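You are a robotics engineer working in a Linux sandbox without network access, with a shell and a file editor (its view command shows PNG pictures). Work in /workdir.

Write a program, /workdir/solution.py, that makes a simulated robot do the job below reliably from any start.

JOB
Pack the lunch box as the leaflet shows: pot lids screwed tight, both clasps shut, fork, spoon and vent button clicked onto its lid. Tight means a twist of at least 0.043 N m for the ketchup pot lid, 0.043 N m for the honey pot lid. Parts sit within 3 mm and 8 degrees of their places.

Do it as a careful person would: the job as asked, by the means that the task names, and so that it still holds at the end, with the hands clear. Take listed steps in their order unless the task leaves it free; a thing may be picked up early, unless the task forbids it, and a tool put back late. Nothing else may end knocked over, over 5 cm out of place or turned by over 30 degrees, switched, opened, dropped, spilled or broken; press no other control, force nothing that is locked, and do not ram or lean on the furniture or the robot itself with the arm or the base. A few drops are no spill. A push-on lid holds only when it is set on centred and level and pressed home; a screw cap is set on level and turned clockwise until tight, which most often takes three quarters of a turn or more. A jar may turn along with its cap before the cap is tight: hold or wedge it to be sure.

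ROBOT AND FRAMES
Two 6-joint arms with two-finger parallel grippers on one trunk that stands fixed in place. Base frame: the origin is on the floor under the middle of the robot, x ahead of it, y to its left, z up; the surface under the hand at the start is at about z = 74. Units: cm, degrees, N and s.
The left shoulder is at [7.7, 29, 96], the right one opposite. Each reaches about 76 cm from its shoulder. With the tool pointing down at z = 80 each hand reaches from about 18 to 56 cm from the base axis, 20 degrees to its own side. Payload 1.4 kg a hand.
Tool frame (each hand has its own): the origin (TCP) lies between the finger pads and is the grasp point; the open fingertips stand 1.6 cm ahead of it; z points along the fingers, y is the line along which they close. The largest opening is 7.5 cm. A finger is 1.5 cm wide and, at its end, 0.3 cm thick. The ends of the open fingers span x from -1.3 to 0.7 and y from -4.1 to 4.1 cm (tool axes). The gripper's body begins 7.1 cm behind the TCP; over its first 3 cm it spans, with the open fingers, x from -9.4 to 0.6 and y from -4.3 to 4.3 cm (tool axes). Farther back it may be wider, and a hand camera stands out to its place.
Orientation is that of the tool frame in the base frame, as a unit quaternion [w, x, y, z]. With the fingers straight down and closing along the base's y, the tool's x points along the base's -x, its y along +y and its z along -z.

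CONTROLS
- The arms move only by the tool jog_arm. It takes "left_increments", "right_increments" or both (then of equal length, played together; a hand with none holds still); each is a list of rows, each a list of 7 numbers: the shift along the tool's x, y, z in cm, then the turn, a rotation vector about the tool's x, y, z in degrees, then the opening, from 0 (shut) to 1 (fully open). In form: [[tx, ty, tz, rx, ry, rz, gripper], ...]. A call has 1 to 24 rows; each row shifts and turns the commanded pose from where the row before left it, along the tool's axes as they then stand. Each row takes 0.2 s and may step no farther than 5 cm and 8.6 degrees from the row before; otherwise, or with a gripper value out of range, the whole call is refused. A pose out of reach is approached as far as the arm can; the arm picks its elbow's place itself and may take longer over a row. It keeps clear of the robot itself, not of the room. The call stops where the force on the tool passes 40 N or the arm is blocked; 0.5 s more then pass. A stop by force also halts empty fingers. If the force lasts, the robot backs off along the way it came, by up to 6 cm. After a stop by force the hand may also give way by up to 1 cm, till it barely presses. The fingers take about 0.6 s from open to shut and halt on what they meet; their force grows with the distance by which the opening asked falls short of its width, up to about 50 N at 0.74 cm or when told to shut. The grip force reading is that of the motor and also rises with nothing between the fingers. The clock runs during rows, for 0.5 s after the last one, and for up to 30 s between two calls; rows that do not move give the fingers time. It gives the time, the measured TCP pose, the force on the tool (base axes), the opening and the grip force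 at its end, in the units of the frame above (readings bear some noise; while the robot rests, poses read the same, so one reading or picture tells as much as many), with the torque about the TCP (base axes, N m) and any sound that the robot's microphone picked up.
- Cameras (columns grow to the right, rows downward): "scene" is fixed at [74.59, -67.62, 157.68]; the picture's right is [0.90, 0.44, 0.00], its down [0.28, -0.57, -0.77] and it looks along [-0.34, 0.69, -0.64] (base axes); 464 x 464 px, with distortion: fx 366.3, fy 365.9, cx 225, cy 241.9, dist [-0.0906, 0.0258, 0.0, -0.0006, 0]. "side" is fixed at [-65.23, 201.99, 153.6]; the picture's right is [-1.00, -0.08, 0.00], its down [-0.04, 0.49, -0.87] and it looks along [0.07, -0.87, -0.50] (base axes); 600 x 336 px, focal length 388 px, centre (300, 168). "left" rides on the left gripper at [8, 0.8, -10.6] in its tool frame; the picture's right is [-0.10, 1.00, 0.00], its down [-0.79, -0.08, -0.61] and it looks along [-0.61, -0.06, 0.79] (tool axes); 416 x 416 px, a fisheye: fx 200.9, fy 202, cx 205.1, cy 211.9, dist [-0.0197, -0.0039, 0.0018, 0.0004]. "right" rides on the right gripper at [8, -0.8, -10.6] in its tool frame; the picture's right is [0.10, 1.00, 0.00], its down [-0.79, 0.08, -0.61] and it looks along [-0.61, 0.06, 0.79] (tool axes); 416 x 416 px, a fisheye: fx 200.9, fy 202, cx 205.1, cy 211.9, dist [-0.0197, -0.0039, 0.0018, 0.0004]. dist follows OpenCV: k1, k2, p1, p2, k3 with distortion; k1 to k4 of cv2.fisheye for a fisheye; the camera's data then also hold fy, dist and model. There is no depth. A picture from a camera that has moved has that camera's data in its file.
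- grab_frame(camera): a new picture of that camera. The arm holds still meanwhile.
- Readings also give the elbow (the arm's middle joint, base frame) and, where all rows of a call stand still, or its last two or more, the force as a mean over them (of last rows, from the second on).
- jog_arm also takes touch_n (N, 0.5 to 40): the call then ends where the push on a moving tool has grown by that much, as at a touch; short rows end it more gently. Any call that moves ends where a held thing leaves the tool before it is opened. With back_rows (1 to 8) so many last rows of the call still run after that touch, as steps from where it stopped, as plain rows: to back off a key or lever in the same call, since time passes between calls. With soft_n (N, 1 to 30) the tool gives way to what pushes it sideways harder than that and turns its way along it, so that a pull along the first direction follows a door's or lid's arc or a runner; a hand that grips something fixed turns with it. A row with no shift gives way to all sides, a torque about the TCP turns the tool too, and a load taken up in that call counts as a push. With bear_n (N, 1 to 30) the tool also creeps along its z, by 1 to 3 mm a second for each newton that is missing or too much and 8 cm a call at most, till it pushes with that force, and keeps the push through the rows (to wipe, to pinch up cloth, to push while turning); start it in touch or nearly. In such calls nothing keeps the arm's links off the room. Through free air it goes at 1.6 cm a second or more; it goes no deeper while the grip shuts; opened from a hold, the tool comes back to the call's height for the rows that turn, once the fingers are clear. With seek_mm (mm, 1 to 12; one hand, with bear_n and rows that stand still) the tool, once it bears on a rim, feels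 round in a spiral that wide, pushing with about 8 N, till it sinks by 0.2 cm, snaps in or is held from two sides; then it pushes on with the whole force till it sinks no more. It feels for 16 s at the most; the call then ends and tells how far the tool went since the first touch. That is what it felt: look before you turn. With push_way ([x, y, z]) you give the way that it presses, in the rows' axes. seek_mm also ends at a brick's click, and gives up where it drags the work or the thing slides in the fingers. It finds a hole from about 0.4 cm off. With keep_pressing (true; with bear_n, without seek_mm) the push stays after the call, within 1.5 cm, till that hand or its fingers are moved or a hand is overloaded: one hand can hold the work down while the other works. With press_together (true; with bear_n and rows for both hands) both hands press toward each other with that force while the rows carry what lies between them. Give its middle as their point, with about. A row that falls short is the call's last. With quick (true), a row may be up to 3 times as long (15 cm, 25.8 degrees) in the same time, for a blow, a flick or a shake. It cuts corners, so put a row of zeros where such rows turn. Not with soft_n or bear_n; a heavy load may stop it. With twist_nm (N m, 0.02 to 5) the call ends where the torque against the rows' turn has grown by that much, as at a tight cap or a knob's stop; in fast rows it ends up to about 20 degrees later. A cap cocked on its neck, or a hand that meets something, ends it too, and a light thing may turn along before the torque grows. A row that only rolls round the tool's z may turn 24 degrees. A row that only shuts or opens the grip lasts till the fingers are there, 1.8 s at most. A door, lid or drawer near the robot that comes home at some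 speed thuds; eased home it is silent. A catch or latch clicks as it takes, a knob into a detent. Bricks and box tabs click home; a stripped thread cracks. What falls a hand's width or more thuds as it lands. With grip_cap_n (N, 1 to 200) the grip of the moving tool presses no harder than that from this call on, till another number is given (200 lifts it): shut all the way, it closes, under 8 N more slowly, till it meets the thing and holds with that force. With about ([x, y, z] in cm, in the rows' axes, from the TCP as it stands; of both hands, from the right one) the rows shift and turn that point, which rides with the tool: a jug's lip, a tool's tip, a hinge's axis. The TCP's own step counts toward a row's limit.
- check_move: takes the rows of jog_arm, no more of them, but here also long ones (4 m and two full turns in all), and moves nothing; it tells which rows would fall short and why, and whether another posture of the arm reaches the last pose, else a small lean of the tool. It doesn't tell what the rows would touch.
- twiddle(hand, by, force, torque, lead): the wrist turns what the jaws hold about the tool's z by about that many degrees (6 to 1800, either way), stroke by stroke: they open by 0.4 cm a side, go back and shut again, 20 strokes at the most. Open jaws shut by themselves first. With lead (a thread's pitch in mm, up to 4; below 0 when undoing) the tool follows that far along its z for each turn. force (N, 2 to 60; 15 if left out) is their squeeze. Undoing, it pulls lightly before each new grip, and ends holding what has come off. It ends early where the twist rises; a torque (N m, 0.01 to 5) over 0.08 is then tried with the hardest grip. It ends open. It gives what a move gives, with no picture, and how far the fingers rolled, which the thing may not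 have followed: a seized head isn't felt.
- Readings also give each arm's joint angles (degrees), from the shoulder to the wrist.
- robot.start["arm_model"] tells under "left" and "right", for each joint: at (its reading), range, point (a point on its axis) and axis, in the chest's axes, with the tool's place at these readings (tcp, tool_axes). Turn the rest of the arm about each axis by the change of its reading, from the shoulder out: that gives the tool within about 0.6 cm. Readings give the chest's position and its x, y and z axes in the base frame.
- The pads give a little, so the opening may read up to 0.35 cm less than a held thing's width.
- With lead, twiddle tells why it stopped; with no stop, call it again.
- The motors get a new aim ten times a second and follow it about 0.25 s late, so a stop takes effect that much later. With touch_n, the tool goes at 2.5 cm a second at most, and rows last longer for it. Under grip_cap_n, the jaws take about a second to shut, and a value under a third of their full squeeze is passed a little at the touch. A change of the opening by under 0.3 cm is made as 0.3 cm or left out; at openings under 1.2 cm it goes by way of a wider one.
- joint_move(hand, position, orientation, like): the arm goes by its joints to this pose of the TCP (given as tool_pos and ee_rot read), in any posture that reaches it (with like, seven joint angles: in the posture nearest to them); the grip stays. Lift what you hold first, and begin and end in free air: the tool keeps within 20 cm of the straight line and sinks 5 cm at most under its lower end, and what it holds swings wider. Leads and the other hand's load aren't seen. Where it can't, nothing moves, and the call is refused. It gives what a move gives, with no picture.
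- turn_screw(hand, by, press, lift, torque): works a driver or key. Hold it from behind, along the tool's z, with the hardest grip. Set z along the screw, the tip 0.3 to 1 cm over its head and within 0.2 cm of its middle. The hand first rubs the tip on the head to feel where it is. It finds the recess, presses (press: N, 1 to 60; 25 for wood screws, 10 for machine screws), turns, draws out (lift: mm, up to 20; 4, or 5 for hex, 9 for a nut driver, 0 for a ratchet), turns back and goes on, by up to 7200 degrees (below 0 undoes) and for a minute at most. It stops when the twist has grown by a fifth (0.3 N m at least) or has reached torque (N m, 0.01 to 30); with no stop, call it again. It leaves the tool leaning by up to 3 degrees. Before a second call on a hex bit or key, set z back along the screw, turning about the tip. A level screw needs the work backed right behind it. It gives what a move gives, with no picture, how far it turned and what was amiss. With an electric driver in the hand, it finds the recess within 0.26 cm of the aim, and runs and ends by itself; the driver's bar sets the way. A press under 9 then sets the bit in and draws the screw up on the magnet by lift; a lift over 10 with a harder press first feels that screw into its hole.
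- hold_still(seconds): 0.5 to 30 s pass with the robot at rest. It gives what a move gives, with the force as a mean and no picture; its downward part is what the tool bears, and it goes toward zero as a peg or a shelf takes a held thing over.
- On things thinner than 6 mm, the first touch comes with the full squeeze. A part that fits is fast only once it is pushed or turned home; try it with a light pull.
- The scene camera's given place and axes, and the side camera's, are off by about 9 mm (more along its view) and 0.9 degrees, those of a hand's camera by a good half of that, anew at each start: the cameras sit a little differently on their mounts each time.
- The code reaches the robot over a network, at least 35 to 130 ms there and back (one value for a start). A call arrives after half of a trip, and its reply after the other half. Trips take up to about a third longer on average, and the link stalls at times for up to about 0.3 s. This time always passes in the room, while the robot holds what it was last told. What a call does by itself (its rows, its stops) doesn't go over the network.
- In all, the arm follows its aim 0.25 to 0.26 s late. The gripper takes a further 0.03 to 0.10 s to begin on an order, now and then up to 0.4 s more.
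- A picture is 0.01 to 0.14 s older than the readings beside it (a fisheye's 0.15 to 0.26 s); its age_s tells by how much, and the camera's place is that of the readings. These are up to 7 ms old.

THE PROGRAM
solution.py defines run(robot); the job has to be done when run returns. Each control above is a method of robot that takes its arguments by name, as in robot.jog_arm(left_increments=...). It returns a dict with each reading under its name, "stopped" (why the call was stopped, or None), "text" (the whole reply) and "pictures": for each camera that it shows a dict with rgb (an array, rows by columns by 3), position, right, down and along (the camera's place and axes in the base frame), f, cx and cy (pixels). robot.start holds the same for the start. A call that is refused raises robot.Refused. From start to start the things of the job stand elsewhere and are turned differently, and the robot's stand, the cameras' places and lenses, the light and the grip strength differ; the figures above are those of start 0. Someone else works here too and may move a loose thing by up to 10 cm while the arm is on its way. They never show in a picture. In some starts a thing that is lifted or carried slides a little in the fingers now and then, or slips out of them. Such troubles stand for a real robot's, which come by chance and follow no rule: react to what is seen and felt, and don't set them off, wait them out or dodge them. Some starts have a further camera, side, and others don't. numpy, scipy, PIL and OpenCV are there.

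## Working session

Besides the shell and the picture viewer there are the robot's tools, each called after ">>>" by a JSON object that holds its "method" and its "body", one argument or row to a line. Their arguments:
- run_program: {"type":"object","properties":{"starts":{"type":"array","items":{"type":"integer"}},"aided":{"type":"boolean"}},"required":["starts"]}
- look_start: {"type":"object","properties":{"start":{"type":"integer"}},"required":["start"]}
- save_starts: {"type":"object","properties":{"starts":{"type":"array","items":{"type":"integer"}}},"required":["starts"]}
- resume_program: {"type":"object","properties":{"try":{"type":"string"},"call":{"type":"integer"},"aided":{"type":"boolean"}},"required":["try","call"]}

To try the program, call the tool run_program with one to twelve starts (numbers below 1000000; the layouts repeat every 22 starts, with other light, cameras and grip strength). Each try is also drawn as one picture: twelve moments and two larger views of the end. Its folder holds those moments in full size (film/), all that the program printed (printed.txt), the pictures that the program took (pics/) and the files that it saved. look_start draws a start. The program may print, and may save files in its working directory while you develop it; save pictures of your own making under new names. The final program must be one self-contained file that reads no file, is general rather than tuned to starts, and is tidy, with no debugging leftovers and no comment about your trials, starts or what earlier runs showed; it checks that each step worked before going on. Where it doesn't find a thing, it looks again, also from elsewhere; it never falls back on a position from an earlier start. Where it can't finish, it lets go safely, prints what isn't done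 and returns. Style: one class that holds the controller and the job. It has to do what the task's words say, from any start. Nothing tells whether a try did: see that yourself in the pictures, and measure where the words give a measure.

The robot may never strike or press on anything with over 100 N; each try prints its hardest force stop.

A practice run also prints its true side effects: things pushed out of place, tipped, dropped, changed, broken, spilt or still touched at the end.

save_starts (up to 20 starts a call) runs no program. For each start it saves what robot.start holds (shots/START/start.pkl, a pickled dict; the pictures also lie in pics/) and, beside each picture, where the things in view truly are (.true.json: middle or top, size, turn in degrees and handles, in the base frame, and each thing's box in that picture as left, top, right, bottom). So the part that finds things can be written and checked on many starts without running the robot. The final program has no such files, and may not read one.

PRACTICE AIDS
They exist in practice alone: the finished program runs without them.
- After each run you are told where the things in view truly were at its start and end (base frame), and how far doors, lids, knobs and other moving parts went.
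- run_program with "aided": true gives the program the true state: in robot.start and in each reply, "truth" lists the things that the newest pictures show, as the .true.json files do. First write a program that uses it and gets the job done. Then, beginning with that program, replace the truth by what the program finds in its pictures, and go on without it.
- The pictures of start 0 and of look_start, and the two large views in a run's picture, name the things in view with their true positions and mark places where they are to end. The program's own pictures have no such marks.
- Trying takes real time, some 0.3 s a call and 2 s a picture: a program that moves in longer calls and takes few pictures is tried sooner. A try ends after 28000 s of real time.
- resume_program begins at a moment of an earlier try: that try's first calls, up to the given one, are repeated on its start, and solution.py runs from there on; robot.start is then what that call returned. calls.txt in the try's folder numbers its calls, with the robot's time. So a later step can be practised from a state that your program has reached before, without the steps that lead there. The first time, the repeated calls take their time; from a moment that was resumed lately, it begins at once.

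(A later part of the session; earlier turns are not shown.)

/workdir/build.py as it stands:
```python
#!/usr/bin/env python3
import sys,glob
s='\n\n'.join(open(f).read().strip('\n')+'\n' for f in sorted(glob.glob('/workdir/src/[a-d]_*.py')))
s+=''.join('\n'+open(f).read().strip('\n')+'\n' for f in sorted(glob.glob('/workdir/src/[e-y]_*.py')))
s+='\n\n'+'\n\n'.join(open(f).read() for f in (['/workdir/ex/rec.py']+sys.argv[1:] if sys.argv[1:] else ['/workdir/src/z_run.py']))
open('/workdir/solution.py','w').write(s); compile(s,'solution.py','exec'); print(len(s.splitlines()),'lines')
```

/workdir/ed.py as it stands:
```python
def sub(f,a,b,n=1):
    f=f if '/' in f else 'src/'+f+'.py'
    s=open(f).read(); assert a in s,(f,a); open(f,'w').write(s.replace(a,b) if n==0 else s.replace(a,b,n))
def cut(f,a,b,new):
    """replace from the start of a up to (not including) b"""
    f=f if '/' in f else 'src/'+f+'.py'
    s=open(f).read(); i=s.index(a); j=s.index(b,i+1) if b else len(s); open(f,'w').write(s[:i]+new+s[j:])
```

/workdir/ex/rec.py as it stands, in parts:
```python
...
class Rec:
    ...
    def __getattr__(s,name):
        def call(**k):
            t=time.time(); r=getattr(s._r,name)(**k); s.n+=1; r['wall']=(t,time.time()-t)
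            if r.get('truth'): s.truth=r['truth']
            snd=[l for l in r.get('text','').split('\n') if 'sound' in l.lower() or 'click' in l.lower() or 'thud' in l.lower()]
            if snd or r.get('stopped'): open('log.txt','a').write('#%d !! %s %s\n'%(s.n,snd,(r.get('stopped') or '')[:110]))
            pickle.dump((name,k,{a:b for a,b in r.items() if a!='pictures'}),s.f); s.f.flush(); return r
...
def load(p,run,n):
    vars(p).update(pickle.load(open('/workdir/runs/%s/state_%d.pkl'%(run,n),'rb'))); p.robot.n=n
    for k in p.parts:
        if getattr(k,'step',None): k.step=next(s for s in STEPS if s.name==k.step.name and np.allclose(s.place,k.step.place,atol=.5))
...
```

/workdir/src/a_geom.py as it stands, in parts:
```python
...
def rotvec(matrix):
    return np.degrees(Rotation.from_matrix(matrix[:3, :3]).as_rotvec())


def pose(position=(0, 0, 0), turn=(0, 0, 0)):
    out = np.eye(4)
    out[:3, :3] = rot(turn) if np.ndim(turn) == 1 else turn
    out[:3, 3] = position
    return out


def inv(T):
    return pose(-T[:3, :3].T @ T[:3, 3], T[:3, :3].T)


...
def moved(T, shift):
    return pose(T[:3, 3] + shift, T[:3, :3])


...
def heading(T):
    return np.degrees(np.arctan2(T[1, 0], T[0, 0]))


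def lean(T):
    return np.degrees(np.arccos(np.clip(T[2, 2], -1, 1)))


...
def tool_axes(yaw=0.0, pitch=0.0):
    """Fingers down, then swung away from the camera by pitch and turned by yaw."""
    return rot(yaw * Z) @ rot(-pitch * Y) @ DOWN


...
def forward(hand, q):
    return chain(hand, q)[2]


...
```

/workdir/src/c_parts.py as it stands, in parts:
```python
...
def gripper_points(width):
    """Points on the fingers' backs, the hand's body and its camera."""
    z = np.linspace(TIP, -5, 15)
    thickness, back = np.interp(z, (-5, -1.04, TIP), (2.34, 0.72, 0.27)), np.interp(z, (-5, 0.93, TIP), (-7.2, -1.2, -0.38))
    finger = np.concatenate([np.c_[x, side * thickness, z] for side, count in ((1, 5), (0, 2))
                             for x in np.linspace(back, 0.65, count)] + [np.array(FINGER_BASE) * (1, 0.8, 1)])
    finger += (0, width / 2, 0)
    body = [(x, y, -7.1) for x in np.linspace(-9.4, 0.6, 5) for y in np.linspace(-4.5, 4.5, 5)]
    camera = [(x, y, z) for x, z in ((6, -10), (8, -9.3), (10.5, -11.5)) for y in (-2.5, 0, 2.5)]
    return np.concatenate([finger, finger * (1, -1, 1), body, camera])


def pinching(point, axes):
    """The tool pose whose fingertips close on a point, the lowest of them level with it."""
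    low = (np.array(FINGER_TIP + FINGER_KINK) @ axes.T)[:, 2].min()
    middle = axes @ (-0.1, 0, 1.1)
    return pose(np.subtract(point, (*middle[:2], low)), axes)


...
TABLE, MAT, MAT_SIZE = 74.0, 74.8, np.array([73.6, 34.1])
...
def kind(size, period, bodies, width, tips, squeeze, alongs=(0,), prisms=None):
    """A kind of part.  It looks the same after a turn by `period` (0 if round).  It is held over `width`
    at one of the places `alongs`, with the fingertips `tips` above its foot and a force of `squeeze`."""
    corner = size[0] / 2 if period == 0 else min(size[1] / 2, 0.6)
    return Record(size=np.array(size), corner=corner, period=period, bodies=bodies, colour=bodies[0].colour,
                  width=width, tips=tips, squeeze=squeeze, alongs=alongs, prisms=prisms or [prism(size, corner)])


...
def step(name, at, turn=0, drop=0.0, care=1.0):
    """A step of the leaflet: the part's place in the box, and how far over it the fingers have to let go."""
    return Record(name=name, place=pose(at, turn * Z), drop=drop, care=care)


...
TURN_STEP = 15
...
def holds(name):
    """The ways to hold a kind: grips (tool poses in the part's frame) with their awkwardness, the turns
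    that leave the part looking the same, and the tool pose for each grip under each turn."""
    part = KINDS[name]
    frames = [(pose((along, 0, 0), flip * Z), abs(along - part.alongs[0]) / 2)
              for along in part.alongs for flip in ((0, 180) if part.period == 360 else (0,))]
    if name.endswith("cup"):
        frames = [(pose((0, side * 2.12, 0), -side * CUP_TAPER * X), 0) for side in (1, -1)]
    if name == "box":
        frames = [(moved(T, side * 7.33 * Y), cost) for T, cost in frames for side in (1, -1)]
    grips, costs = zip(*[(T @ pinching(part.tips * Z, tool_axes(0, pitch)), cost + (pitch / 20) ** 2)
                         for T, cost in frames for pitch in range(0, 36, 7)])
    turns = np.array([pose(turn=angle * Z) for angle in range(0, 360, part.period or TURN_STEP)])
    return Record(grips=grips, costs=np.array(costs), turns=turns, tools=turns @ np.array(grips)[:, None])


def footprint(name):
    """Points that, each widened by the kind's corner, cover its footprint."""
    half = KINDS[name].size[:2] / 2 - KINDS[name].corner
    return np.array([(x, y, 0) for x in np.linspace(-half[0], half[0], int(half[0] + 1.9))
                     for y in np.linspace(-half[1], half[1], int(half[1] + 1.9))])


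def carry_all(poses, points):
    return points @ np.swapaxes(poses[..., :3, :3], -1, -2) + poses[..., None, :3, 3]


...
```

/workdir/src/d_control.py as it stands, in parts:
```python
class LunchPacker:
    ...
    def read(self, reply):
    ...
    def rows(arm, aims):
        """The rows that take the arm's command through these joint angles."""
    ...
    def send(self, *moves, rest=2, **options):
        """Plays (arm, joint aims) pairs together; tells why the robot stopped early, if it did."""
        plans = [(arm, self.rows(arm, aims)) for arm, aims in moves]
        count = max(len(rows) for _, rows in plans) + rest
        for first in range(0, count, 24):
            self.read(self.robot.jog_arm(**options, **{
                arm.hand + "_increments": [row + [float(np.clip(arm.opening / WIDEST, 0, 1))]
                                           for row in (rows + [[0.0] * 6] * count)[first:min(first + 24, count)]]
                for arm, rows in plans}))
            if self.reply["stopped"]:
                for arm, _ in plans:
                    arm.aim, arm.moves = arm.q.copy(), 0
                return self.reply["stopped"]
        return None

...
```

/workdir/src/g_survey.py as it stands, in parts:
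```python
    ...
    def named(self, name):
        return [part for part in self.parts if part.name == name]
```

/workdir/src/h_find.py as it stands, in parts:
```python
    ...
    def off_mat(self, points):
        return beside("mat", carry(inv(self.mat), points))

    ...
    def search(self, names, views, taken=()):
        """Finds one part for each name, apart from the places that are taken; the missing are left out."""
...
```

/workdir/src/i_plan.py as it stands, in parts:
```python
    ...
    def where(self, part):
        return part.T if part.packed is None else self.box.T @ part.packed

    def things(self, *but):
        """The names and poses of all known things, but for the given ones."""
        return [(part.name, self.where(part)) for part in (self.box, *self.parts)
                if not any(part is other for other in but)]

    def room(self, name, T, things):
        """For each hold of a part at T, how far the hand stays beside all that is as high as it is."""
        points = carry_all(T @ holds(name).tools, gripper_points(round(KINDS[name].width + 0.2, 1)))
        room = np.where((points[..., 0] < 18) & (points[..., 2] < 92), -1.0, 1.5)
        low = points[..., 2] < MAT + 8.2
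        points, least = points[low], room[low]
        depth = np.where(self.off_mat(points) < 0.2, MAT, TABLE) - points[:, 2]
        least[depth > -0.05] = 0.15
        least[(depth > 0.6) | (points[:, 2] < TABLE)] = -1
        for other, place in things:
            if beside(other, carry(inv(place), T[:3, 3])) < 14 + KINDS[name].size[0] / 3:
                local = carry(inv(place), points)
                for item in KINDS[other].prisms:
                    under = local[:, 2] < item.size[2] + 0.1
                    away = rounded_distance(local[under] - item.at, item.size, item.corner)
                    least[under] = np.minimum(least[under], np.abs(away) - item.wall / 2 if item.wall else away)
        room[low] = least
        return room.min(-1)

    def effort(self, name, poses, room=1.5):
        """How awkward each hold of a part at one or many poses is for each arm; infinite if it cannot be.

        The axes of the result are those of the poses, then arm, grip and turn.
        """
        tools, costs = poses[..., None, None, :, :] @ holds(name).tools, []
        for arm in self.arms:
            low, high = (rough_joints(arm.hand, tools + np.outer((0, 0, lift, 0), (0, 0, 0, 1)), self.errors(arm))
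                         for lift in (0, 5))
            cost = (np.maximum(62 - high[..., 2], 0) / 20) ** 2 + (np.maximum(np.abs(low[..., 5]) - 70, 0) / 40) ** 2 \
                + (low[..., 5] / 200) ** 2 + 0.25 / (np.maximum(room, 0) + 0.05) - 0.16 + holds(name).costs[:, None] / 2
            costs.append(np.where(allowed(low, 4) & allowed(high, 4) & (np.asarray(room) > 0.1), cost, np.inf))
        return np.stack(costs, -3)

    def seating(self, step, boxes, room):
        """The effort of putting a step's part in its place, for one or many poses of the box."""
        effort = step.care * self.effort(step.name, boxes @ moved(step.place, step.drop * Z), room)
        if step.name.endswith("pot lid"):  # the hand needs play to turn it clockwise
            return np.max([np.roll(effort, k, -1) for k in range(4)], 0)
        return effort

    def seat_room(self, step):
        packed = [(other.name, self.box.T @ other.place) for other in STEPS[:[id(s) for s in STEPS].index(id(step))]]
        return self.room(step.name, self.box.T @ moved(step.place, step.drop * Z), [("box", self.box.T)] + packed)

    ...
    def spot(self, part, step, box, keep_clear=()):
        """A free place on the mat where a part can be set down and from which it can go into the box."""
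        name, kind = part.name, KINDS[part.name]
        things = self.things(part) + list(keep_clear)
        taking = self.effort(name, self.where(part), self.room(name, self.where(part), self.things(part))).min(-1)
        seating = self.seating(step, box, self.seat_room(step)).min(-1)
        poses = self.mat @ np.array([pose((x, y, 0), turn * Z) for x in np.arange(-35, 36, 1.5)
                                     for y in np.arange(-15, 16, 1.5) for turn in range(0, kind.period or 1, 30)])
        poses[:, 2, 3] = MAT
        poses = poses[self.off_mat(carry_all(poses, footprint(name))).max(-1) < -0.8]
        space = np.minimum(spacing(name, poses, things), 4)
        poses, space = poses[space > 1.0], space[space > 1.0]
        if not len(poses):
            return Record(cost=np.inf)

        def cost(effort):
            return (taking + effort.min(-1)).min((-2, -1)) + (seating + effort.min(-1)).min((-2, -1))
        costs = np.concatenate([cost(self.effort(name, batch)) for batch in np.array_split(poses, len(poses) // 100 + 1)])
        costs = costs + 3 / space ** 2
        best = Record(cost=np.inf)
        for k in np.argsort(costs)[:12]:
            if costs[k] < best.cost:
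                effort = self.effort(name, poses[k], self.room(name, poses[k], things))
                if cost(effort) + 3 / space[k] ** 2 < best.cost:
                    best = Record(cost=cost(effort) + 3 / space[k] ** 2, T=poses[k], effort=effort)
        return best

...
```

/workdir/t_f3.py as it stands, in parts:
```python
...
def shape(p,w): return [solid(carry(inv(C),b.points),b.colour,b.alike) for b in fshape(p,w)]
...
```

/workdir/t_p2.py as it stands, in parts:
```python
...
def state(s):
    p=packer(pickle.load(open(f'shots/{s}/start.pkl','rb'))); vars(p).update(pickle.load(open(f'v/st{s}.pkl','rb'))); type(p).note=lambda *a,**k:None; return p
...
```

```bash
cd /workdir && python3 - <<'E'
from ed import *
cut('c_parts','''    grips, costs = zip(*[(T @ pinching''','''def footprint''','''    middle = pose((part.tips + 0.3) * Z)
    rolls = (0, 13, -13) if part.period and name not in ("box", "divider") else (0,)
    grips, costs, square = zip(*[
        (T @ middle @ pose(turn=roll * X) @ inv(middle) @ pinching(part.tips * Z, tool_axes(0, pitch)),
         cost + (pitch / 20) ** 2 + abs(roll) / 4, roll == 0)
        for roll in rolls for T, cost in frames for pitch in range(0, 36, 7)])
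    turns = np.array([pose(turn=angle * Z) for angle in range(0, 360, part.period or TURN_STEP)])
    return Record(grips=grips, costs=np.array(costs), square=np.array(square), turns=turns,
                  tools=turns @ np.array(grips)[:, None])


''')
sub('c_parts','''    that leave the part looking the same, and the tool pose for each grip under each turn."""''','''    that leave the part looking the same, and the tool pose for each grip under each turn.
    Grips that are not square to the part serve only to fetch it nearer."""''')
sub('i_plan','''        return self.room(step.name, self.box.T @ moved(step.place, step.drop * Z), [("box", self.box.T)] + packed)''','''        room = self.room(step.name, self.box.T @ moved(step.place, step.drop * Z), [("box", self.box.T)] + packed)
        return np.where(holds(step.name).square[:, None], room, -1)''')
sub('i_plan','''        poses = poses[self.off_mat(carry_all(poses, footprint(name))).max(-1) < -0.8]''','''        base = footprint(name) * (0.65 if name == "box lid" else 1)
        poses = poses[self.off_mat(carry_all(poses, base)).max(-1) < -0.8 - min(kind.corner, 1.5)]''')
E
(python3 t_p2.py 0 1 2 3 4 5 6 7 8 9 10 > v/p0.txt 2>&1 &  python3 t_p2.py 11 12 13 14 15 16 17 18 19 20 21 > v/p1.txt 2>&1; wait); cat v/p0.txt v/p1.txt
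```

```text
0 51,2>40,2,-66 park pink cup 0.6 park tomato 1.6 park spoon 1.1 park fork 1.5 box l0.1 | diR1 diR1 icpR2 brR1 brR1 pucL0 picL0 chL1 toR1 hopL2 kepL2 hoplL2 keplLinf bolL0 vebL0 spR0 foL0 t2/4
1 55,-9>43,-8,-102 park cheese 1.6 park spoon 0.9 park fork 4.4 box r0.3 | diR1 diR1 icp(inf>S6)R2 brR1 brR1 pucR0 picR0 chR1 toR1 hopR1 kepR1 hoplR4 keplR2 bolL4 vebL2 spR0 foR3 t4/7
2 59,-15>46,-12,-90 park pink cup 0.7 park spoon 3.3 park fork 4.0 box r0.5 | diR2 diR2 icp(inf>S14)R6 brR0 brR0 pucR0 picR1 chR1 toR1 hopR0 kepR3 hopl(inf>S4)R3 keplR3 bol(inf>S10)R5 vebR1 spR0 foR2 t2/6
3 49,-8>40,-6,-66 park spoon 0.9 park fork 1.3 box r0.2 | diR0 diR0 icp(inf>S7)L1 brR0 brR0 pucR0 picR1 chLinf toR1 hopR0 kepR1 hoplR3 keplL6 bolL1 vebL0 spR0 foR1 t2/5
4 53,3>40,0,-78 park tomato 1.6 park ketchup pot 2.3 park honey pot lid 2.6 park spoon 2.0 park fork 2.9 box l0.3 | diR1 diR1 icpR3 brR1 br(inf>S5)R1 pucR0 picR1 chL1 toR1 hopR1 kepR1 hoplL2 keplL4 bolL1 vebL0 spL0 foL1 t2/4
5 54,-16>46,-12,114 park cheese 1.7 park fork 1.3 box r0.4 | diR0 diR0 icpR1 brR0 brR0 pucR1 picR1 chR1 toR1 hopR1 kepR0 hoplLinf keplR2 bol(inf>S2)R2 vebR0 spR2 foR0 t2/5
6 54,-4>40,2,-78 park honey pot 1.1 park ketchup pot 0.9 park spoon 1.2 park fork 0.7 box r0.6 | diR1 diR1 icpR5 brR1 brR1 pucR1 picL0 chR1 toR1 hopL1 kepR1 hoplL2 keplL3 bolL1 vebL0 spR0 foL0 t3/5
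7 55,-7>42,-8,114 park cheese 1.6 park honey pot 0.9 park spoon 2.3 park fork 2.9 box r0.6 | diR1 diR1 icpR5 brR0 brR0 pucR1 picR0 chR1 toR1 hopL1 kepL1 hoplL2 keplL2 bol(inf>S7)L2 vebR1 spR1 foR2 t3/7
8 55,-13>42,-2,-78 park honey pot 0.6 park ketchup pot 3.7 park spoon inf park fork 4.0 box r0.2 | diR1 diR1 icp(inf>S4)R2 brR1 brR1 pucR0 picR0 chL1 toR1 hopR0 kepR1 hoplL3 keplL7 bolL1 vebL0 spR3 foL1 t3/6
9 52,-10>40,-6,102 park cheese 1.6 park vent button 1.3 park spoon 1.5 park fork 3.1 box r0.2 | diR0 diR0 icpR1 brR0 brLinf pucR0 picR0 chR1 toR1 hopLinf kepR0 hoplL2 keplL2 bolL2 vebR0 spR0 foR0 t2/6
10 55,-6>40,-4,-90 park cheese 1.6 park vent button 0.6 park spoon 0.8 park fork 2.2 box r0.3 | diR1 diR1 icpR1 brR1 brR1 pucR0 picR1 chR1 toR1 hopL2 kepR1 hoplL3 keplR2 bolL1 vebL0 spR0 foR1 t3/5
11 55,-4>40,-4,-90 park pink cup 0.8 park honey pot 2.1 park ketchup pot 2.3 park vent button 0.9 park fork 3.1 box r0.6 | diR1 diR1 icp(inf>S4)R1 brR0 brR1 pucR0 picR0 chR1 toR1 hopR0 kepR1 hoplL3 keplR4 bolL1 vebL0 sp(inf>S1)L0 foL2 t3/6
12 50,-5>40,-2,-66 park vent button 2.6 park spoon 0.6 park fork 2.0 box r0.2 | diR0 diR0 icpR1 brR0 brR0 pucR0 picL0 chLinf toR1 hopLinf kepLinf hoplL4 keplR2 bolL1 vebL0 spR0 foL1 t2/4
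13 52,1>40,2,-102 park tomato 1.7 park spoon 0.5 park fork 1.2 box l0.6 | diR1 diR0 icpR4 br(inf>S3)L2 brLinf pucR1 picR1 chR1 toR1 hopL1 kepR1 hoplL2 keplLinf bolL0 vebLinf spL0 foL1 t2/4
14 55,3>43,0,-66 park tomato 1.8 park spoon 0.9 park fork 1.7 box l0.9 | diR1 diR1 icpR4 brR1 brR1 pucL0 picL0 chL2 toR2 hopR0 kepL3 hoplL4 keplR3 bolL1 vebL0 spR0 foL1 t2/4
15 55,-4>40,2,-90 park pink cup 0.6 park honey pot 0.8 park ketchup pot lid 3.7 park vent button 0.8 park spoon 1.8 park fork 4.4 box r0.8 | diR1 diR1 icp(inf>S8)R4 brR2 brR3 pucL0 picR0 chL1 toR1 hopR0 kepL2 hoplL2 keplL3 bolL1 vebL0 spR0 foR3 t3/6
16 53,-9>40,-6,-90 park pink cup 0.7 park ketchup pot 0.8 park vent button 0.8 park spoon inf park fork 6.8 box r0.2 | diR0 diR0 icpR1 brR0 brR0 pucR0 picR0 chL1 toR1 hopR0 kepR1 hoplL4 keplR3 bolL2 vebL0 spLinf foL2 t3/6
17 55,0>43,-2,114 park honey pot 0.8 park vent button 0.7 park spoon 4.8 park fork 2.6 box l1.5 | diR1 diR1 icpLinf brR0 brR0 pucR1 picR1 chR1 toR1 hopL1 kepR1 hoplL2 keplL2 bolL1 vebR0 spL3 foR2 t3/6
18 54,3>40,-4,-114 park purple cup 2.0 park pink cup 1.3 park tomato 1.9 park ketchup pot 0.9 park spoon 1.7 park fork 3.2 box l0.8 | diR0 diR0 icpR2 brR1 brR1 pucL2 picL1 chR1 toR1 hopL1 kepR1 hoplL2 keplL4 bolL2 vebL1 spL0 foR1 t2/5
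19 55,9>40,4,-90 park purple cup 1.0 park pink cup 1.0 park tomato 1.8 park ketchup pot 2.3 park spoon 1.0 park fork 2.7 box l0.3 | diR2 diR2 icp(inf>S10)L3 brR2 brR2 pucR1 picR1 chL1 toR2 hopL1 kepL2 hoplL2 keplL3 bolL0 vebL0 spL0 foL0 t2/5
20 54,1>42,0,-66 park pink cup 0.7 park ketchup pot 1.6 park spoon 0.8 park fork 8.1 box l0.6 | diR1 diR1 icpR4 brR1 brR1 pucL0 picL0 chR1 toR1 hopR1 kepR1 hoplL3 keplR2 bolL1 vebL0 spR0 fo(6>S1)L1 t3/6
21 50,0>40,0,90 park cheese 1.6 park spoon 1.8 park fork 0.8 box l0.2 | diR0 diR1 icpR1 brR0 brLinf puc(4>S1)L0 picR1 chL1 toR1 hopL1 kepR1 hoplL2 keplL2 bolL1 vebL3 spR1 foL0 t2/4
```

```bash
cd /workdir && cat > t_p3.py <<'E'
from t_p2 import *
for s,name in ((0,'ketchup pot lid'),(3,'cheese'),(5,'honey pot lid'),(8,'spoon'),(9,'bread'),(9,'honey pot'),(12,'cheese'),(12,'honey pot'),(12,'ketchup pot'),(13,'bread'),(13,'ketchup pot lid'),(13,'vent button'),(16,'spoon'),(17,'ice pack'),(21,'bread')):
    p=state(s)
    for k in p.named(name):
        r0=p.room(name,k.T,[]); r=p.room(name,k.T,p.things(k)); e=p.effort(name,k.T)
        ok=np.isfinite(e).any(0)
        print(s,name,k.T[:3,3],'h%.0f lean %.0f'%(heading(k.T),lean(k.T)),'offmat %.1f'%p.off_mat(k.T[:3,3]),'reach',ok.sum(),'ground',(ok&(r0>.1)).sum(),'things',(ok&(r>.1)).sum(),'best',p.effort(name,k.T,r).min((1,2)))
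E
python3 t_p3.py
```

```text
0 ketchup pot lid [23.58 29.83 74.71] h-3 lean 18 offmat 0.5 reach 20 ground 0 things 0 best [inf inf]
3 cheese [22.75 -2.28 74.59] h-2 lean 23 offmat 0.6 reach 143 ground 0 things 0 best [inf inf]
5 honey pot lid [23.55 23.57 74.44] h6 lean 8 offmat 1.4 reach 77 ground 0 things 0 best [inf inf]
8 spoon [ 35.39 -17.64  74.83] h175 lean 0 offmat -5.1 reach 18 ground 18 things 18 best [2.54 0.01]
9 bread [ 27.23 -39.55  74.7 ] h-2 lean 0 offmat -4.1 reach 17 ground 0 things 0 best [inf inf]
9 bread [ 48.73 -40.39  74.84] h155 lean 0 offmat -5.1 reach 18 ground 18 things 18 best [ inf 0.01]
9 honey pot [22.51 13.86 74.38] h-4 lean 12 offmat 1.6 reach 135 ground 0 things 0 best [inf inf]
12 cheese [ 21.47 -23.01  74.53] h5 lean 20 offmat 1.1 reach 45 ground 0 things 0 best [inf inf]
12 honey pot [22.3  -4.57 74.77] h5 lean 19 offmat 0.6 reach 144 ground 0 things 0 best [inf inf]
12 ketchup pot [22.23  5.39 74.55] h5 lean 18 offmat 0.9 reach 142 ground 0 things 0 best [inf inf]
13 bread [ 28.13 -22.72  74.56] h37 lean 0 offmat -4.2 reach 22 ground 7 things 7 best [3.91 0.01]
13 bread [ 26.96 -30.6   74.52] h0 lean 0 offmat -0.1 reach 15 ground 0 things 0 best [inf inf]
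13 ketchup pot lid [22.72 29.93 74.47] h5 lean 13 offmat 1.7 reach 27 ground 0 things 0 best [inf inf]
13 vent button [22.19 19.53 74.01] h-0 lean 0 offmat 2.1 reach 110 ground 0 things 0 best [inf inf]
16 spoon [ 40.73 -15.02  74.9 ] h-93 lean 0 offmat -12.7 reach 29 ground 29 things 29 best [1.22 0.08]
17 ice pack [ 65.09 -41.3   74.87] h90 lean 4 offmat -0.5 reach 0 ground 0 things 0 best [inf inf]
21 bread [ 25.33 -37.25  74.81] h-4 lean 26 offmat 1.1 reach 18 ground 0 things 0 best [inf inf]
21 bread [ 36.95 -36.73  74.88] h55 lean 11 offmat 0.2 reach 31 ground 31 things 31 best [ inf 0.11]
```

View /workdir/runs/020_start3/film.png

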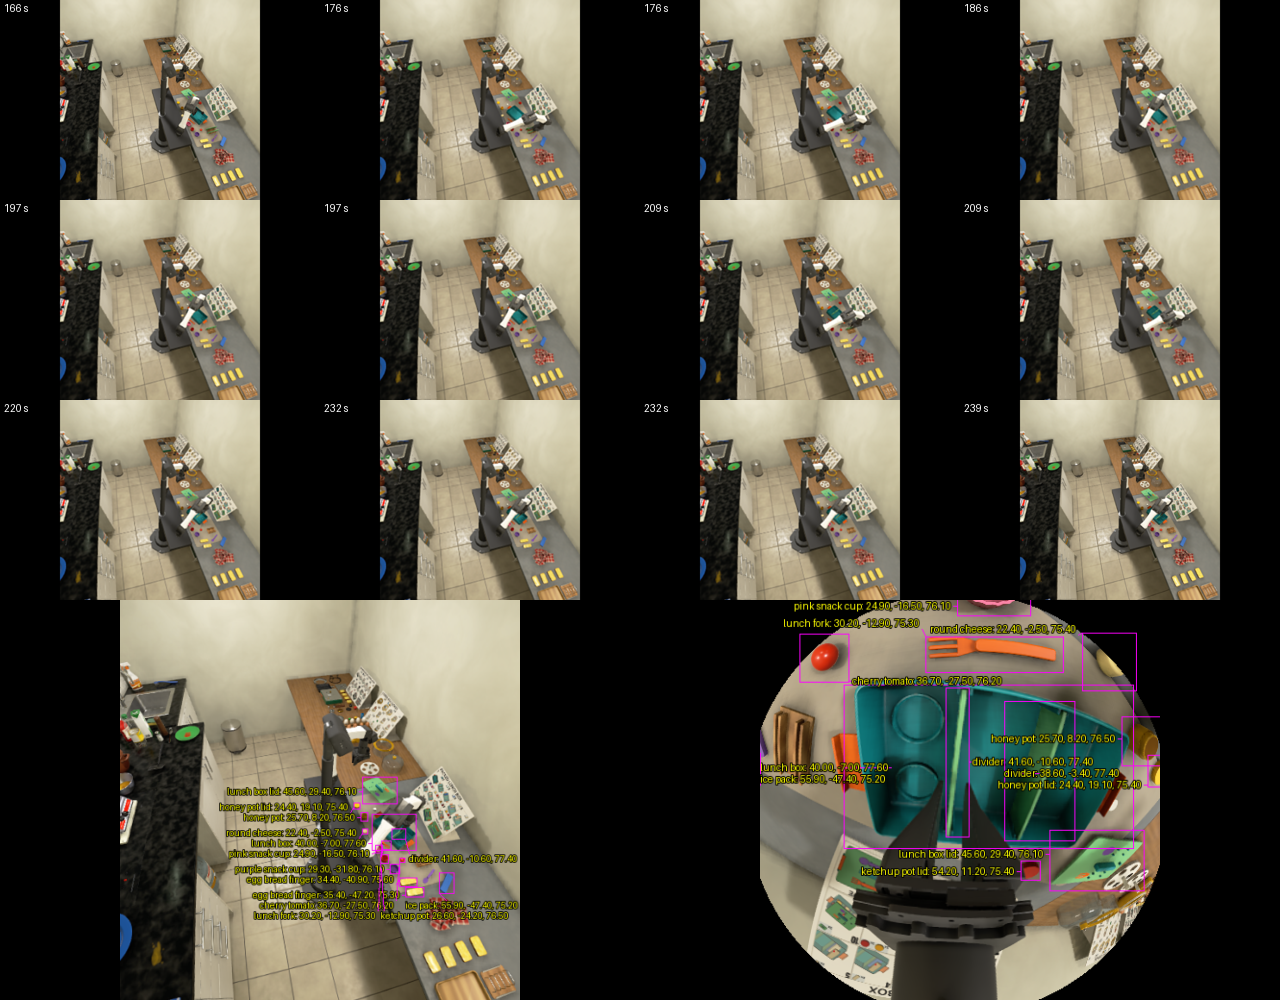

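```bash
cd /workdir && cat > ex/e12.py <<'E'
@guarded
def run(p):
    load(p,'018_start3',110); p.read(p.robot.start); arm=p.arms[1]; here=forward('right',arm.aim); seen=set()
    def ok(T):
        mid=pose((30,T[1,3],max(T[2,3],84)),T[:3,:3]); rows=[]
        for a,b in ((here,mid),(mid,T)):
            c=inv(a)@b; rows.append([*map(float,c[:3,3]),*map(float,rotvec(c)),0.5])
        t=p.robot._r.check_move(right_increments=rows)['text']
        key=''.join(ch for ch in t if not ch.isdigit())[:70]
        if key not in seen and len(seen)<5: seen.add(key); print(t[:330])
        return 'short' not in t or 'none' in t.lower()[:80],t
    for yaw,pitch in ((0,0),(0,20),(70,0)):
      for z in (76.5,82):
        o=[]
        for y in (-45,-38,-30,-22,-12,0):
            lo,hi=8.0,28.0; why=''
            for _ in range(5):
                x=(lo+hi)/2; g,t=ok(pose((x,y,z),tool_axes(yaw,pitch)))
                if g: hi=x
                else: lo=x; why=t
            o.append('%.1f%s'%(hi,'s' if 'itself' in why or 'own' in why else ''))
        print(yaw,pitch,z,o)
E
python3 build.py ex/e12.py
```

```text
1672 lines
```

>>> {"method": "resume_program", "body": {
  "try": "018_start3",
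  "call": 110
}}

```text
start 3: the program ran to its end; ended at 214 s after 180 calls; force stops 0; side effects: none; picture: runs/021_start3/film.png
truly, at the start (base frame, cm): lunch box middle [48.5, -9.0, 77.6], turned -90.0 degrees; divider middle [49.0, -29.3, 77.5], turned -90.0 degrees; divider middle [49.0, -33.7, 77.5], turned -90.0 degrees; ice pack middle [55.9, -47.4, 75.2], turned 128.0 degrees; egg bread finger middle [35.4, -47.2, 75.3], turned -95.0 degrees; egg bread finger middle [34.4, -40.9, 75.6], turned -95.0 degrees; pink snack cup middle [24.9, -16.5, 76.1], turned -144.0 degrees; purple snack cup middle [29.3, -31.8, 76.1], turned -139.0 degrees; cherry tomato middle [36.7, -27.5, 76.2], turned -90.0 degrees; round cheese middle [22.5, -2.5, 75.5], turned -86.0 degrees; ketchup pot middle [26.6, -24.2, 76.5], turned 91.0 degrees; honey pot middle [25.7, 8.2, 76.5], turned 161.0 degrees; lunch box lid middle [45.6, 29.4, 76.1], turned -76.0 degrees; ketchup pot lid middle [54.2, 11.2, 75.4], turned -70.0 degrees; honey pot lid middle [24.4, 19.1, 75.4], turned -51.0 degrees; lunch fork middle [36.3, -1.0, 75.3], turned -90.0 degrees
truly, at the end (base frame, cm): lunch box middle [40.0, -7.0, 77.6], turned -68.0 degrees; divider middle [49.0, -28.9, 77.5], turned -90.0 degrees; divider middle [38.6, -3.4, 77.4], turned -67.0 degrees; ice pack middle [55.9, -47.4, 75.2], turned 128.0 degrees; egg bread finger middle [35.4, -47.2, 75.3], turned -95.0 degrees; egg bread finger middle [34.4, -40.9, 75.6], turned -95.0 degrees; pink snack cup middle [24.9, -16.5, 76.1], turned -144.0 degrees; purple snack cup middle [29.3, -31.8, 76.1], turned -139.0 degrees; cherry tomato middle [36.7, -27.5, 76.2], turned -90.0 degrees; round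 cheese middle [22.4, -2.5, 75.4], turned -86.0 degrees; ketchup pot middle [26.6, -24.2, 76.5], turned 91.0 degrees; honey pot middle [25.7, 8.2, 76.5], turned 161.0 degrees; lunch box lid middle [45.6, 29.4, 76.1], turned -76.0 degrees; ketchup pot lid middle [54.2, 11.2, 75.4], turned -70.0 degrees; honey pot lid middle [24.4, 19.1, 75.4], turned -51.0 degrees; lunch fork middle [30.2, -12.9, 75.3], turned -60.0 degrees
every row is in reach
right hand would fall short: row 2 (row 2: the arm would meet the robot's body; short by 4.3 cm and 0.0 degrees; no clear posture reaches the last pose from here; it does with the tool turned by [21.0, 21.0, 0.0] degrees about the base axes)
0 0 76.5 ['16.8', '18.6', '20.5', '19.2', '17.4', '17.4']
0 0 82 ['16.8', '16.8', '23.0', '16.8', '16.8', '16.8']
0 20 76.5 ['19.9', '28.0', '28.0', '28.0', '28.0', '28.0']
0 20 82 ['18.6', '19.9', '23.6', '21.8', '18.6', '18.6']
70 0 76.5 ['19.9', '19.9', '19.9', '19.9', '19.9', '19.9']
70 0 82 ['18.0', '19.2', '19.2', '19.2', '19.2', '19.2']
```

```bash
cd /workdir && cat > ex/e12.py <<'E'
@guarded
def run(p):
    load(p,'018_start3',110); p.read(p.robot.start); arm=p.arms[1]; here=forward('right',arm.aim); out=[]
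    def first_fail(y,z,yaw,pitch):
        poses=[here]+[pose((x,y,z),tool_axes(yaw,pitch)) for x in np.arange(36,13,-1.0)]; rows=[]
        for a,b in zip(poses,poses[1:]):
            c=inv(a)@b; rows.append([*map(float,c[:3,3]),*map(float,rotvec(c)),0.5])
        t=p.robot._r.check_move(right_increments=rows)['text']
        import re
        m=re.search(r'\(row (\d+): ([^;]*);',t)
        if not m: return 13,''
        return 37-int(m.group(1)),m.group(2)
    for y in (0,-12,-22,-30,-38,-45):
      for yaw in (0,45,-45,90,-90):
        for pitch in (0,10,20,30):
          for z in (75.5,77,79,82,85,88):
            out.append((y,yaw,pitch,z,*first_fail(y,z,yaw,pitch)))
    pickle.dump(out,open('probe.pkl','wb'))
E
python3 build.py ex/e12.py
```

```text
1668 lines
```

>>> {"method": "resume_program", "body": {
  "try": "018_start3",
  "call": 110
}}

```text
start 3: the program ran to its end; ended at 248 s after 720 calls; force stops 0; side effects: none; picture: runs/022_start3/film.png
truly, at the start (base frame, cm): lunch box middle [48.5, -9.0, 77.6], turned -90.0 degrees; divider middle [49.0, -29.3, 77.5], turned -90.0 degrees; divider middle [49.0, -33.7, 77.5], turned -90.0 degrees; ice pack middle [55.9, -47.4, 75.2], turned 128.0 degrees; egg bread finger middle [35.4, -47.2, 75.3], turned -95.0 degrees; egg bread finger middle [34.4, -40.9, 75.6], turned -95.0 degrees; pink snack cup middle [24.9, -16.5, 76.1], turned -144.0 degrees; purple snack cup middle [29.3, -31.8, 76.1], turned -139.0 degrees; cherry tomato middle [36.7, -27.5, 76.2], turned -90.0 degrees; round cheese middle [22.5, -2.5, 75.5], turned -86.0 degrees; ketchup pot middle [26.6, -24.2, 76.5], turned 91.0 degrees; honey pot middle [25.7, 8.2, 76.5], turned 161.0 degrees; lunch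 box lid middle [45.6, 29.4, 76.1], turned -76.0 degrees; ketchup pot lid middle [54.2, 11.2, 75.4], turned -70.0 degrees; honey pot lid middle [24.4, 19.1, 75.4], turned -51.0 degrees; lunch fork middle [36.3, -1.0, 75.3], turned -90.0 degrees
truly, at the end (base frame, cm): lunch box middle [40.0, -7.0, 77.6], turned -68.0 degrees; divider middle [49.0, -28.9, 77.5], turned -90.0 degrees; divider middle [38.6, -3.4, 77.4], turned -67.0 degrees; ice pack middle [55.9, -47.4, 75.2], turned 128.0 degrees; egg bread finger middle [35.4, -47.2, 75.3], turned -95.0 degrees; egg bread finger middle [34.4, -40.9, 75.6], turned -95.0 degrees; pink snack cup middle [24.9, -16.5, 76.1], turned -144.0 degrees; purple snack cup middle [29.3, -31.8, 76.1], turned -139.0 degrees; cherry tomato middle [36.7, -27.5, 76.2], turned -90.0 degrees; round cheese middle [22.4, -2.5, 75.4], turned -86.0 degrees; ketchup pot middle [26.6, -24.2, 76.5], turned 91.0 degrees; honey pot middle [25.7, 8.2, 76.5], turned 161.0 degrees; lunch box lid middle [45.6, 29.4, 76.1], turned -76.0 degrees; ketchup pot lid middle [54.2, 11.2, 75.4], turned -70.0 degrees; honey pot lid middle [24.4, 19.1, 75.4], turned -51.0 degrees; lunch fork middle [30.2, -12.9, 75.3], turned -60.0 degrees
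```

```bash
cd /workdir && python3 - <<'E'
import pickle,collections
o=pickle.load(open('runs/022_start3/probe.pkl','rb')); print(collections.Counter(x[5] for x in o))
D={x[:4]:x[4:] for x in o}
for y in (-12,-30,-38):
  print('y',y)
  for yaw in (0,45,-45,90,-90):
    print('  yaw%4d'%yaw,' | '.join(' '.join('%d%s'%(D[y,yaw,p,z][0],'' if 'body' in D[y,yaw,p,z][1] else '*') for z in (75.5,77,79,82,85,88)) for p in (0,10,20,30)))
E
```

```text
Counter({"the arm would meet the robot's body": 542, 'joint 6 at its end (1 is at the shoulder)': 105, '': 72, 'joint 4, 6 at its end (1 is at the shoulder)': 1})
y -12
  yaw   0 16 16 16 16 16 13* | 28 17 17 17 16 13* | 29 29 19 18 16 13* | 31 31 31 18 17 13*
  yaw  45 18 18 18 18 17 13* | 24 19 19 18 17 13* | 25 25 20 19 17 13* | 26 26 26 20 17 17
  yaw -45 19 19 18 18 17 13* | 25 20 19 18 17 13* | 27 27 20 19 17 13* | 28 28 28 20 17 16*
  yaw  90 20 20 19 18 17 13* | 20 20 19 18 17 13* | 20 19 19 18 17 13* | 20 19 19 18 17 13*
  yaw -90 30* 30* 30* 30* 30* 30* | 35* 35* 35* 35* 35* 35* | 36* 36* 36* 36* 36* 36* | 36* 36* 36* 36* 36* 36*
y -30
  yaw   0 20 20 20 22 22 21 | 27 22 22 23 24 24 | 29 29 23 23 25 26 | 31 31 31 25 25 27
  yaw  45 18 18 18 18 17 15 | 24 19 19 18 17 16 | 25 25 20 19 17 17 | 26 26 26 20 17 18
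  yaw -45 19 19 18 18 17 15 | 25 20 19 18 17 16 | 27 27 20 19 17 17 | 28 28 28 20 17 18
  yaw  90 20 20 19 18 17 16 | 20 20 19 18 17 16 | 20 19 19 18 17 16 | 20 19 19 18 17 16
  yaw -90 20 20 19 18 17 16 | 20 20 19 18 17 16 | 20 20 20 18 17 16 | 20 20 20 19 17 16
y -38
  yaw   0 18 17 16 16 16 13* | 27 21 19 17 16 13* | 29 29 23 19 16 13* | 31 31 31 24 17 15
  yaw  45 18 18 18 18 17 13* | 19 19 19 18 17 13* | 21 20 20 19 17 13* | 21 21 21 20 17 13*
  yaw -45 19 19 18 20 20 19 | 25 20 19 21 22 21 | 27 27 20 21 22 23 | 28 28 28 21 22 23
  yaw  90 20 20 19 18 17 16 | 20 20 19 18 17* 17* | 24* 24* 24* 24* 24* 24* | 32* 32* 32* 32* 32* 32*
  yaw -90 20 20 19 18 17 13* | 20 20 19 18 17 13* | 20 20 20 18 17 14 | 20 20 20 19 17 15
```

```bash
cd /workdir
python3 - <<'E'
import glob,pickle,re,collections
c=collections.Counter(); ex={}
def add(t):
    for l in t.split('\n'):
        k=re.sub(r'[-\d.]+','#',l)[:90]; c[k]+=1; ex[k]=l
for f in glob.glob('runs/*/calls.pkl'):
    h=open(f,'rb')
    while True:
        try: add(pickle.load(h)[2].get('text',''))
        except EOFError: break
for f in glob.glob('runs/00[4-9]*/log.pkl')+glob.glob('runs/01[0-2]*/log.pkl'):
    for e in pickle.load(open(f,'rb')):
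        for x in e:
            if isinstance(x,dict) and 'text' in x: add(x['text'])
for k,n in c.most_common():
    if not re.match(r'(left|right)_|clock|chest',k): print(n,ex[k][:330])
E
```

```text
1765 right joints allow a turn about the tool's z of: [130.0, -110.0]
886 taken
697 left joints allow a turn about the tool's z of: [110.0, -130.0]
113 stops so far: 1, the hardest at 48 N
20 left hand out of reach, approached as far as the arm can: row 2 (row 2: joint 6 at its end (1 is at the shoulder); short by 0.7 cm and 3.0 degrees)
14 left hand out of reach, approached as far as the arm can: row 2 (row 2: the arm is stretched; short by 2.0 cm and 2.0 degrees)
8 right hand out of reach, approached as far as the arm can: row 2 (row 2: the arm is stretched; short by 3.0 cm and 3.0 degrees)
5 stopped in row 2 (right hand): the force on the tool passed its limit at 48 N (the readings are from after the stop); the commanded pose is now the measured one
4 right hand out of reach, approached as far as the arm can: row 1 (row 1: the arm can't take that pose from this posture; short by 2.9 cm and 0.0 degrees)
2 left hand out of reach, approached as far as the arm can: row 11 (row 11: the arm can't take that pose from this posture; short by 1.3 cm and 6.0 degrees)
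1 right hand out of reach, approached as far as the arm can: row 3 (row 3: joint 4 at its end (1 is at the shoulder); short by 2.8 cm and 0.0 degrees)
```

```bash
cd /workdir && python3 - <<'E'
from ed import *
cut('c_parts','''    middle = pose((part.tips + 0.3) * Z)''','''def footprint''','''    middle = pose((part.tips + 0.3) * Z)
    slants = [(0, 0)]
    if part.period and name not in ("box", "divider"):
        slants = [(roll, skew) for skew in ((0, 30, -30) if name != "box lid" else (0,)) for roll in (0, 13, -13)]
    grips, costs, skews, square = zip(*[
        (T @ middle @ pose(turn=skew * Z) @ pose(turn=roll * X) @ inv(middle)
         @ pinching(part.tips * Z, tool_axes(0, pitch)),
         cost + (pitch / 20) ** 2 + abs(roll) / 4 + abs(skew) / 4, skew, roll == skew == 0)
        for roll, skew in slants for T, cost in frames for pitch in range(0, 36, 7) if pitch > 20 or not skew])
    turns = np.array([pose(turn=angle * Z) for angle in range(0, 360, part.period or TURN_STEP)])
    return Record(grips=grips, costs=np.array(costs), skews=skews, square=np.array(square), turns=turns,
                  tools=turns @ np.array(grips)[:, None])


''')
sub('i_plan','''        room = np.where((points[..., 0] < 18) & (points[..., 2] < 92), -1.0, 1.5)
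''','''        ahead, across, height = points[..., 0], np.abs(points[..., 1]), points[..., 2]
        robot = (ahead < 17.3) & (across < 42) & (height < 85) | (np.hypot(ahead - 6, across - 30) < 7)
        room = np.where(robot, -1.0, 1.5)
''')
sub('i_plan','low = points[..., 2] < MAT + 8.2','low = height < MAT + 8.2')
sub('c_parts','((6, -10), (8, -9.3), (10.5, -11.5))','((6, -10), (8, -9.3), (10.8, -10.2))')
sub('i_plan','''    def effort(self, name, poses, room=1.5):''','''    def effort(self, name, poses, room=1.5, grips=slice(None)):''')
sub('i_plan','''poses[..., None, None, :, :] @ holds(name).tools, []''','''poses[..., None, None, :, :] @ holds(name).tools[grips], []''')
sub('i_plan','holds(name).costs[:, None] / 2','holds(name).costs[grips, None] / 2')
sub('i_plan','''        effort = step.care * self.effort(step.name, boxes @ moved(step.place, step.drop * Z), room)
''','''        square = holds(step.name).square
        effort = np.full((*boxes.shape[:-2], 2, *room.shape), np.inf)
        effort[..., square, :] = step.care * self.effort(step.name, boxes @ moved(step.place, step.drop * Z),
                                                         room[square], square)
''')
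sub('i_plan','''        room = self.room(step.name, self.box.T @ moved(step.place, step.drop * Z), [("box", self.box.T)] + packed)
        return np.where(holds(step.name).square[:, None], room, -1)''','''        return self.room(step.name, self.box.T @ moved(step.place, step.drop * Z), [("box", self.box.T)] + packed)''')
sub('i_plan','''        def cost(effort):
            return (taking + effort.min(-1)).min((-2, -1)) + (seating + effort.min(-1)).min((-2, -1))
        costs = np.concatenate([cost(self.effort(name, batch)) for batch in np.array_split(poses, len(poses) // 100 + 1)])
''','''        def cost(effort, grips=slice(None)):
            return sum((end[:, grips] + effort.min(-1)).min((-2, -1)) for end in (taking, seating))
        few = np.unique([np.argsort(end)[:, :3] for end in (taking, seating)])
        costs = np.concatenate([cost(self.effort(name, batch, grips=few), few)
                                for batch in np.array_split(poses, len(poses) // 200 + 1)])
''')
sub('d_control','''            if self.reply["stopped"]:
                for arm, _ in plans:
                    arm.aim, arm.moves = arm.q.copy(), 0
                return self.reply["stopped"]
''','''            if self.reply["stopped"] or "out of reach" in self.reply["text"]:
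                for arm, _ in plans:
                    arm.aim, arm.moves = arm.q.copy(), 0
                return self.reply["stopped"] or "out of reach"
''')
sub('ex/rec.py',"or 'thud' in l.lower()]","or 'thud' in l.lower() or 'out of reach' in l]")
E
(python3 t_p2.py 0 1 2 3 4 5 6 7 8 9 10 > v/p0.txt 2>&1 &  python3 t_p2.py 11 12 13 14 15 16 17 18 19 20 21 > v/p1.txt 2>&1; wait); cat v/p0.txt v/p1.txt | sed 's/park //g' | grep -E "inf |inf\)|Error|line|[0-9][0-9] |t[0-9]/[0-9][0-9]" | cut -c1-250 | head -24
```

```text
0 51,2>40,2,-66 pink cup 0.6 tomato 1.6 spoon 0.8 fork 1.5 box l0.1 | diR1 diR1 icpR2 brR1 brR1 pucL0 picL0 chL1 toR1 hopL1 kepL2 hoplL2 keplLinf bolL0 vebL0 spR0 foL0 t2/4
1 55,-9>43,-8,-102 cheese 1.6 spoon 0.9 fork 4.8 box r0.3 | diR1 diR1 icp(inf>S6)R2 brR1 brR1 pucR0 picR0 chR1 toR1 hopR1 kepR1 hoplR4 keplR2 bolL4 vebL2 spR0 foR2 t3/7
2 59,-15>46,-12,-90 pink cup 0.7 spoon 3.3 fork 4.0 box r0.5 | diR2 diR2 icp(inf>S14)R6 brR0 brR0 pucR0 picR1 chR1 toR1 hopR0 kepR3 hopl(inf>S4)R3 keplR3 bol(inf>S10)L7 vebR1 spR0 foR2 t2/7
3 49,-8>40,-6,-66 spoon 0.9 fork 1.3 box r0.2 | diR0 diR0 icp(inf>S7)L1 brR0 brR0 pucR0 picR1 chLinf toR1 hopR0 kepR1 hoplR3 keplL6 bolL1 vebL0 spR0 foR1 t2/5
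4 53,3>40,0,-78 tomato 1.6 ketchup pot 2.3 honey pot lid 2.6 spoon 2.0 fork 2.9 box l0.3 | diR1 diR1 icpR3 brR1 br(inf>S1)R1 pucR0 picR1 chL1 toR1 hopR1 kepR1 hoplL2 keplL4 bolL1 vebL0 spL0 foL1 t2/4
5 54,-16>42,-10,102 cheese 2.0 spoon 2.9 fork 4.4 box r0.2 | diR0 diR0 icpR1 brR0 brR0 pucR0 picR0 chR1 toR1 hopR1 kepR1 hoplL2 keplL2 bolLinf vebR0 spR1 foR0 t2/6
6 54,-4>40,2,-78 honey pot 1.1 ketchup pot 0.9 spoon 1.2 fork 0.7 box r0.6 | diR1 diR1 icpR5 brR1 brR1 pucR1 picL0 chR1 toR1 hopL1 kepR1 hoplL2 keplL3 bolL1 vebL0 spR0 foL0 t3/5
7 55,-7>42,-8,114 cheese 1.6 honey pot 0.9 spoon 2.3 fork 2.9 box r0.6 | diR1 diR1 icpR5 brR0 brR0 pucR1 picR0 chR1 toR1 hopL1 kepL1 hoplL2 keplL2 bol(inf>S8)L2 vebR1 spR1 foR2 t3/7
8 55,-13>42,-2,-78 honey pot 0.6 ketchup pot 3.7 spoon inf fork 4.0 box r0.2 | diR1 diR1 icp(inf>S4)R2 brR1 brR1 pucR0 picR0 chL1 toR1 hopR0 kepR1 hoplL3 keplL7 bolL1 vebL0 spR3 foL1 t3/6
9 52,-10>40,-6,102 cheese 1.6 vent button 1.3 spoon 1.5 fork 3.1 box r0.2 | diR0 diR0 icpR1 brR0 brR0 pucR0 picR0 chR1 toR1 hopR6 kepR0 hoplL2 keplL2 bolL2 vebR0 spR0 foR0 t2/6
10 55,-6>40,-4,-90 cheese 1.6 vent button 0.6 spoon 0.8 fork 2.2 box r0.3 | diR1 diR1 icpR1 brR1 brR1 pucR0 picR1 chR1 toR1 hopL2 kepR1 hoplL3 keplR2 bolL1 vebL0 spR0 foR1 t3/5
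11 55,-4>40,-4,-90 pink cup 0.8 honey pot 2.1 ketchup pot 2.3 vent button 0.9 fork 3.1 box r0.6 | diR1 diR1 icp(inf>S4)R1 brR0 brR1 pucR0 picR0 chR1 toR1 hopR0 kepR1 hoplL3 keplR4 bolL1 vebL0 sp(inf>S1)L0 foL2 t3/6
12 50,-5>40,-2,-66 vent button 2.6 spoon 0.6 fork 2.0 box r0.2 | diR0 diR0 icpR1 brR0 brR0 pucR0 picL0 chLinf toR1 hopLinf kepLinf hoplL4 keplR2 bolL1 vebL0 spR0 foL1 t2/4
13 52,1>40,2,-66 tomato 1.6 ketchup pot 1.8 spoon 0.4 fork 0.8 box l0.6 | diR1 diR0 icpR2 brR2 brR4 pucR2 picR1 chL1 toL1 hopL1 kepR1 hoplL2 keplLinf bolL0 vebL0 spL0 foL0 t2/5
14 55,3>43,0,-66 tomato 1.8 spoon 0.9 fork 1.7 box l0.9 | diR1 diR1 icpR4 brR1 brR1 pucL0 picL0 chL2 toR2 hopR0 kepL3 hoplL4 keplR3 bolL1 vebL0 spR0 foL1 t2/4
15 55,-4>40,2,-90 pink cup 0.6 honey pot 0.8 ketchup pot lid 3.7 vent button 0.8 spoon 1.8 fork 4.4 box r0.8 | diR1 diR1 icp(inf>S8)R4 brR2 brR3 pucL0 picR0 chL1 toR1 hopR0 kepL2 hoplL2 keplL3 bolL1 vebL0 spR0 foR3 t3/6
16 53,-9>40,-6,-90 pink cup 0.7 ketchup pot 0.8 vent button 0.8 spoon inf fork 6.8 box r0.2 | diR0 diR0 icpR1 brR0 brR0 pucR0 picR0 chL1 toR1 hopR0 kepR1 hoplL4 keplR3 bolL2 vebL0 spLinf foL2 t3/6
17 55,0>43,-2,114 honey pot 0.8 vent button 0.7 spoon 4.8 fork 2.6 box l1.5 | diR1 diR1 icpLinf brR0 brR0 pucR1 picR1 chR1 toR1 hopL1 kepR1 hoplL2 keplL2 bolL1 vebR0 spL3 foR2 t3/6
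18 54,3>40,-4,-114 purple cup 2.0 pink cup 1.3 tomato 1.9 ketchup pot 0.9 spoon 1.7 fork 3.2 box l0.8 | diR0 diR0 icpR2 brR1 brR1 pucL2 picL1 chR1 toR1 hopL1 kepR1 hoplL2 keplL4 bolL2 vebL1 spL0 foR1 t2/5
19 55,9>40,4,-90 purple cup 1.0 pink cup 1.0 tomato 1.8 ketchup pot 2.3 spoon 1.0 fork 2.7 box l0.3 | diR2 diR2 icpLinf brR2 brR2 pucR1 picR1 chL1 toR2 hopL1 kepL2 hoplL2 keplL3 bolL0 vebL0 spL0 foL0 t2/5
20 54,1>42,0,-66 pink cup 0.7 ketchup pot 1.6 spoon 0.8 fork 8.1 box l0.6 | diR1 diR1 icpR4 brR1 brR1 pucL0 picL0 chR1 toR1 hopR1 kepR1 hoplL3 keplR2 bolL1 vebL0 spR0 fo(6>S1)L1 t3/6
21 50,0>40,0,90 cheese 1.6 spoon 1.8 fork 0.8 box l0.2 | diR0 diR1 icpR1 brR0 brR0 pucR1 picL1 chL1 toR1 hopL1 kepR1 hoplL2 keplL2 bolL1 vebL3 spR1 foL0 t2/4
```

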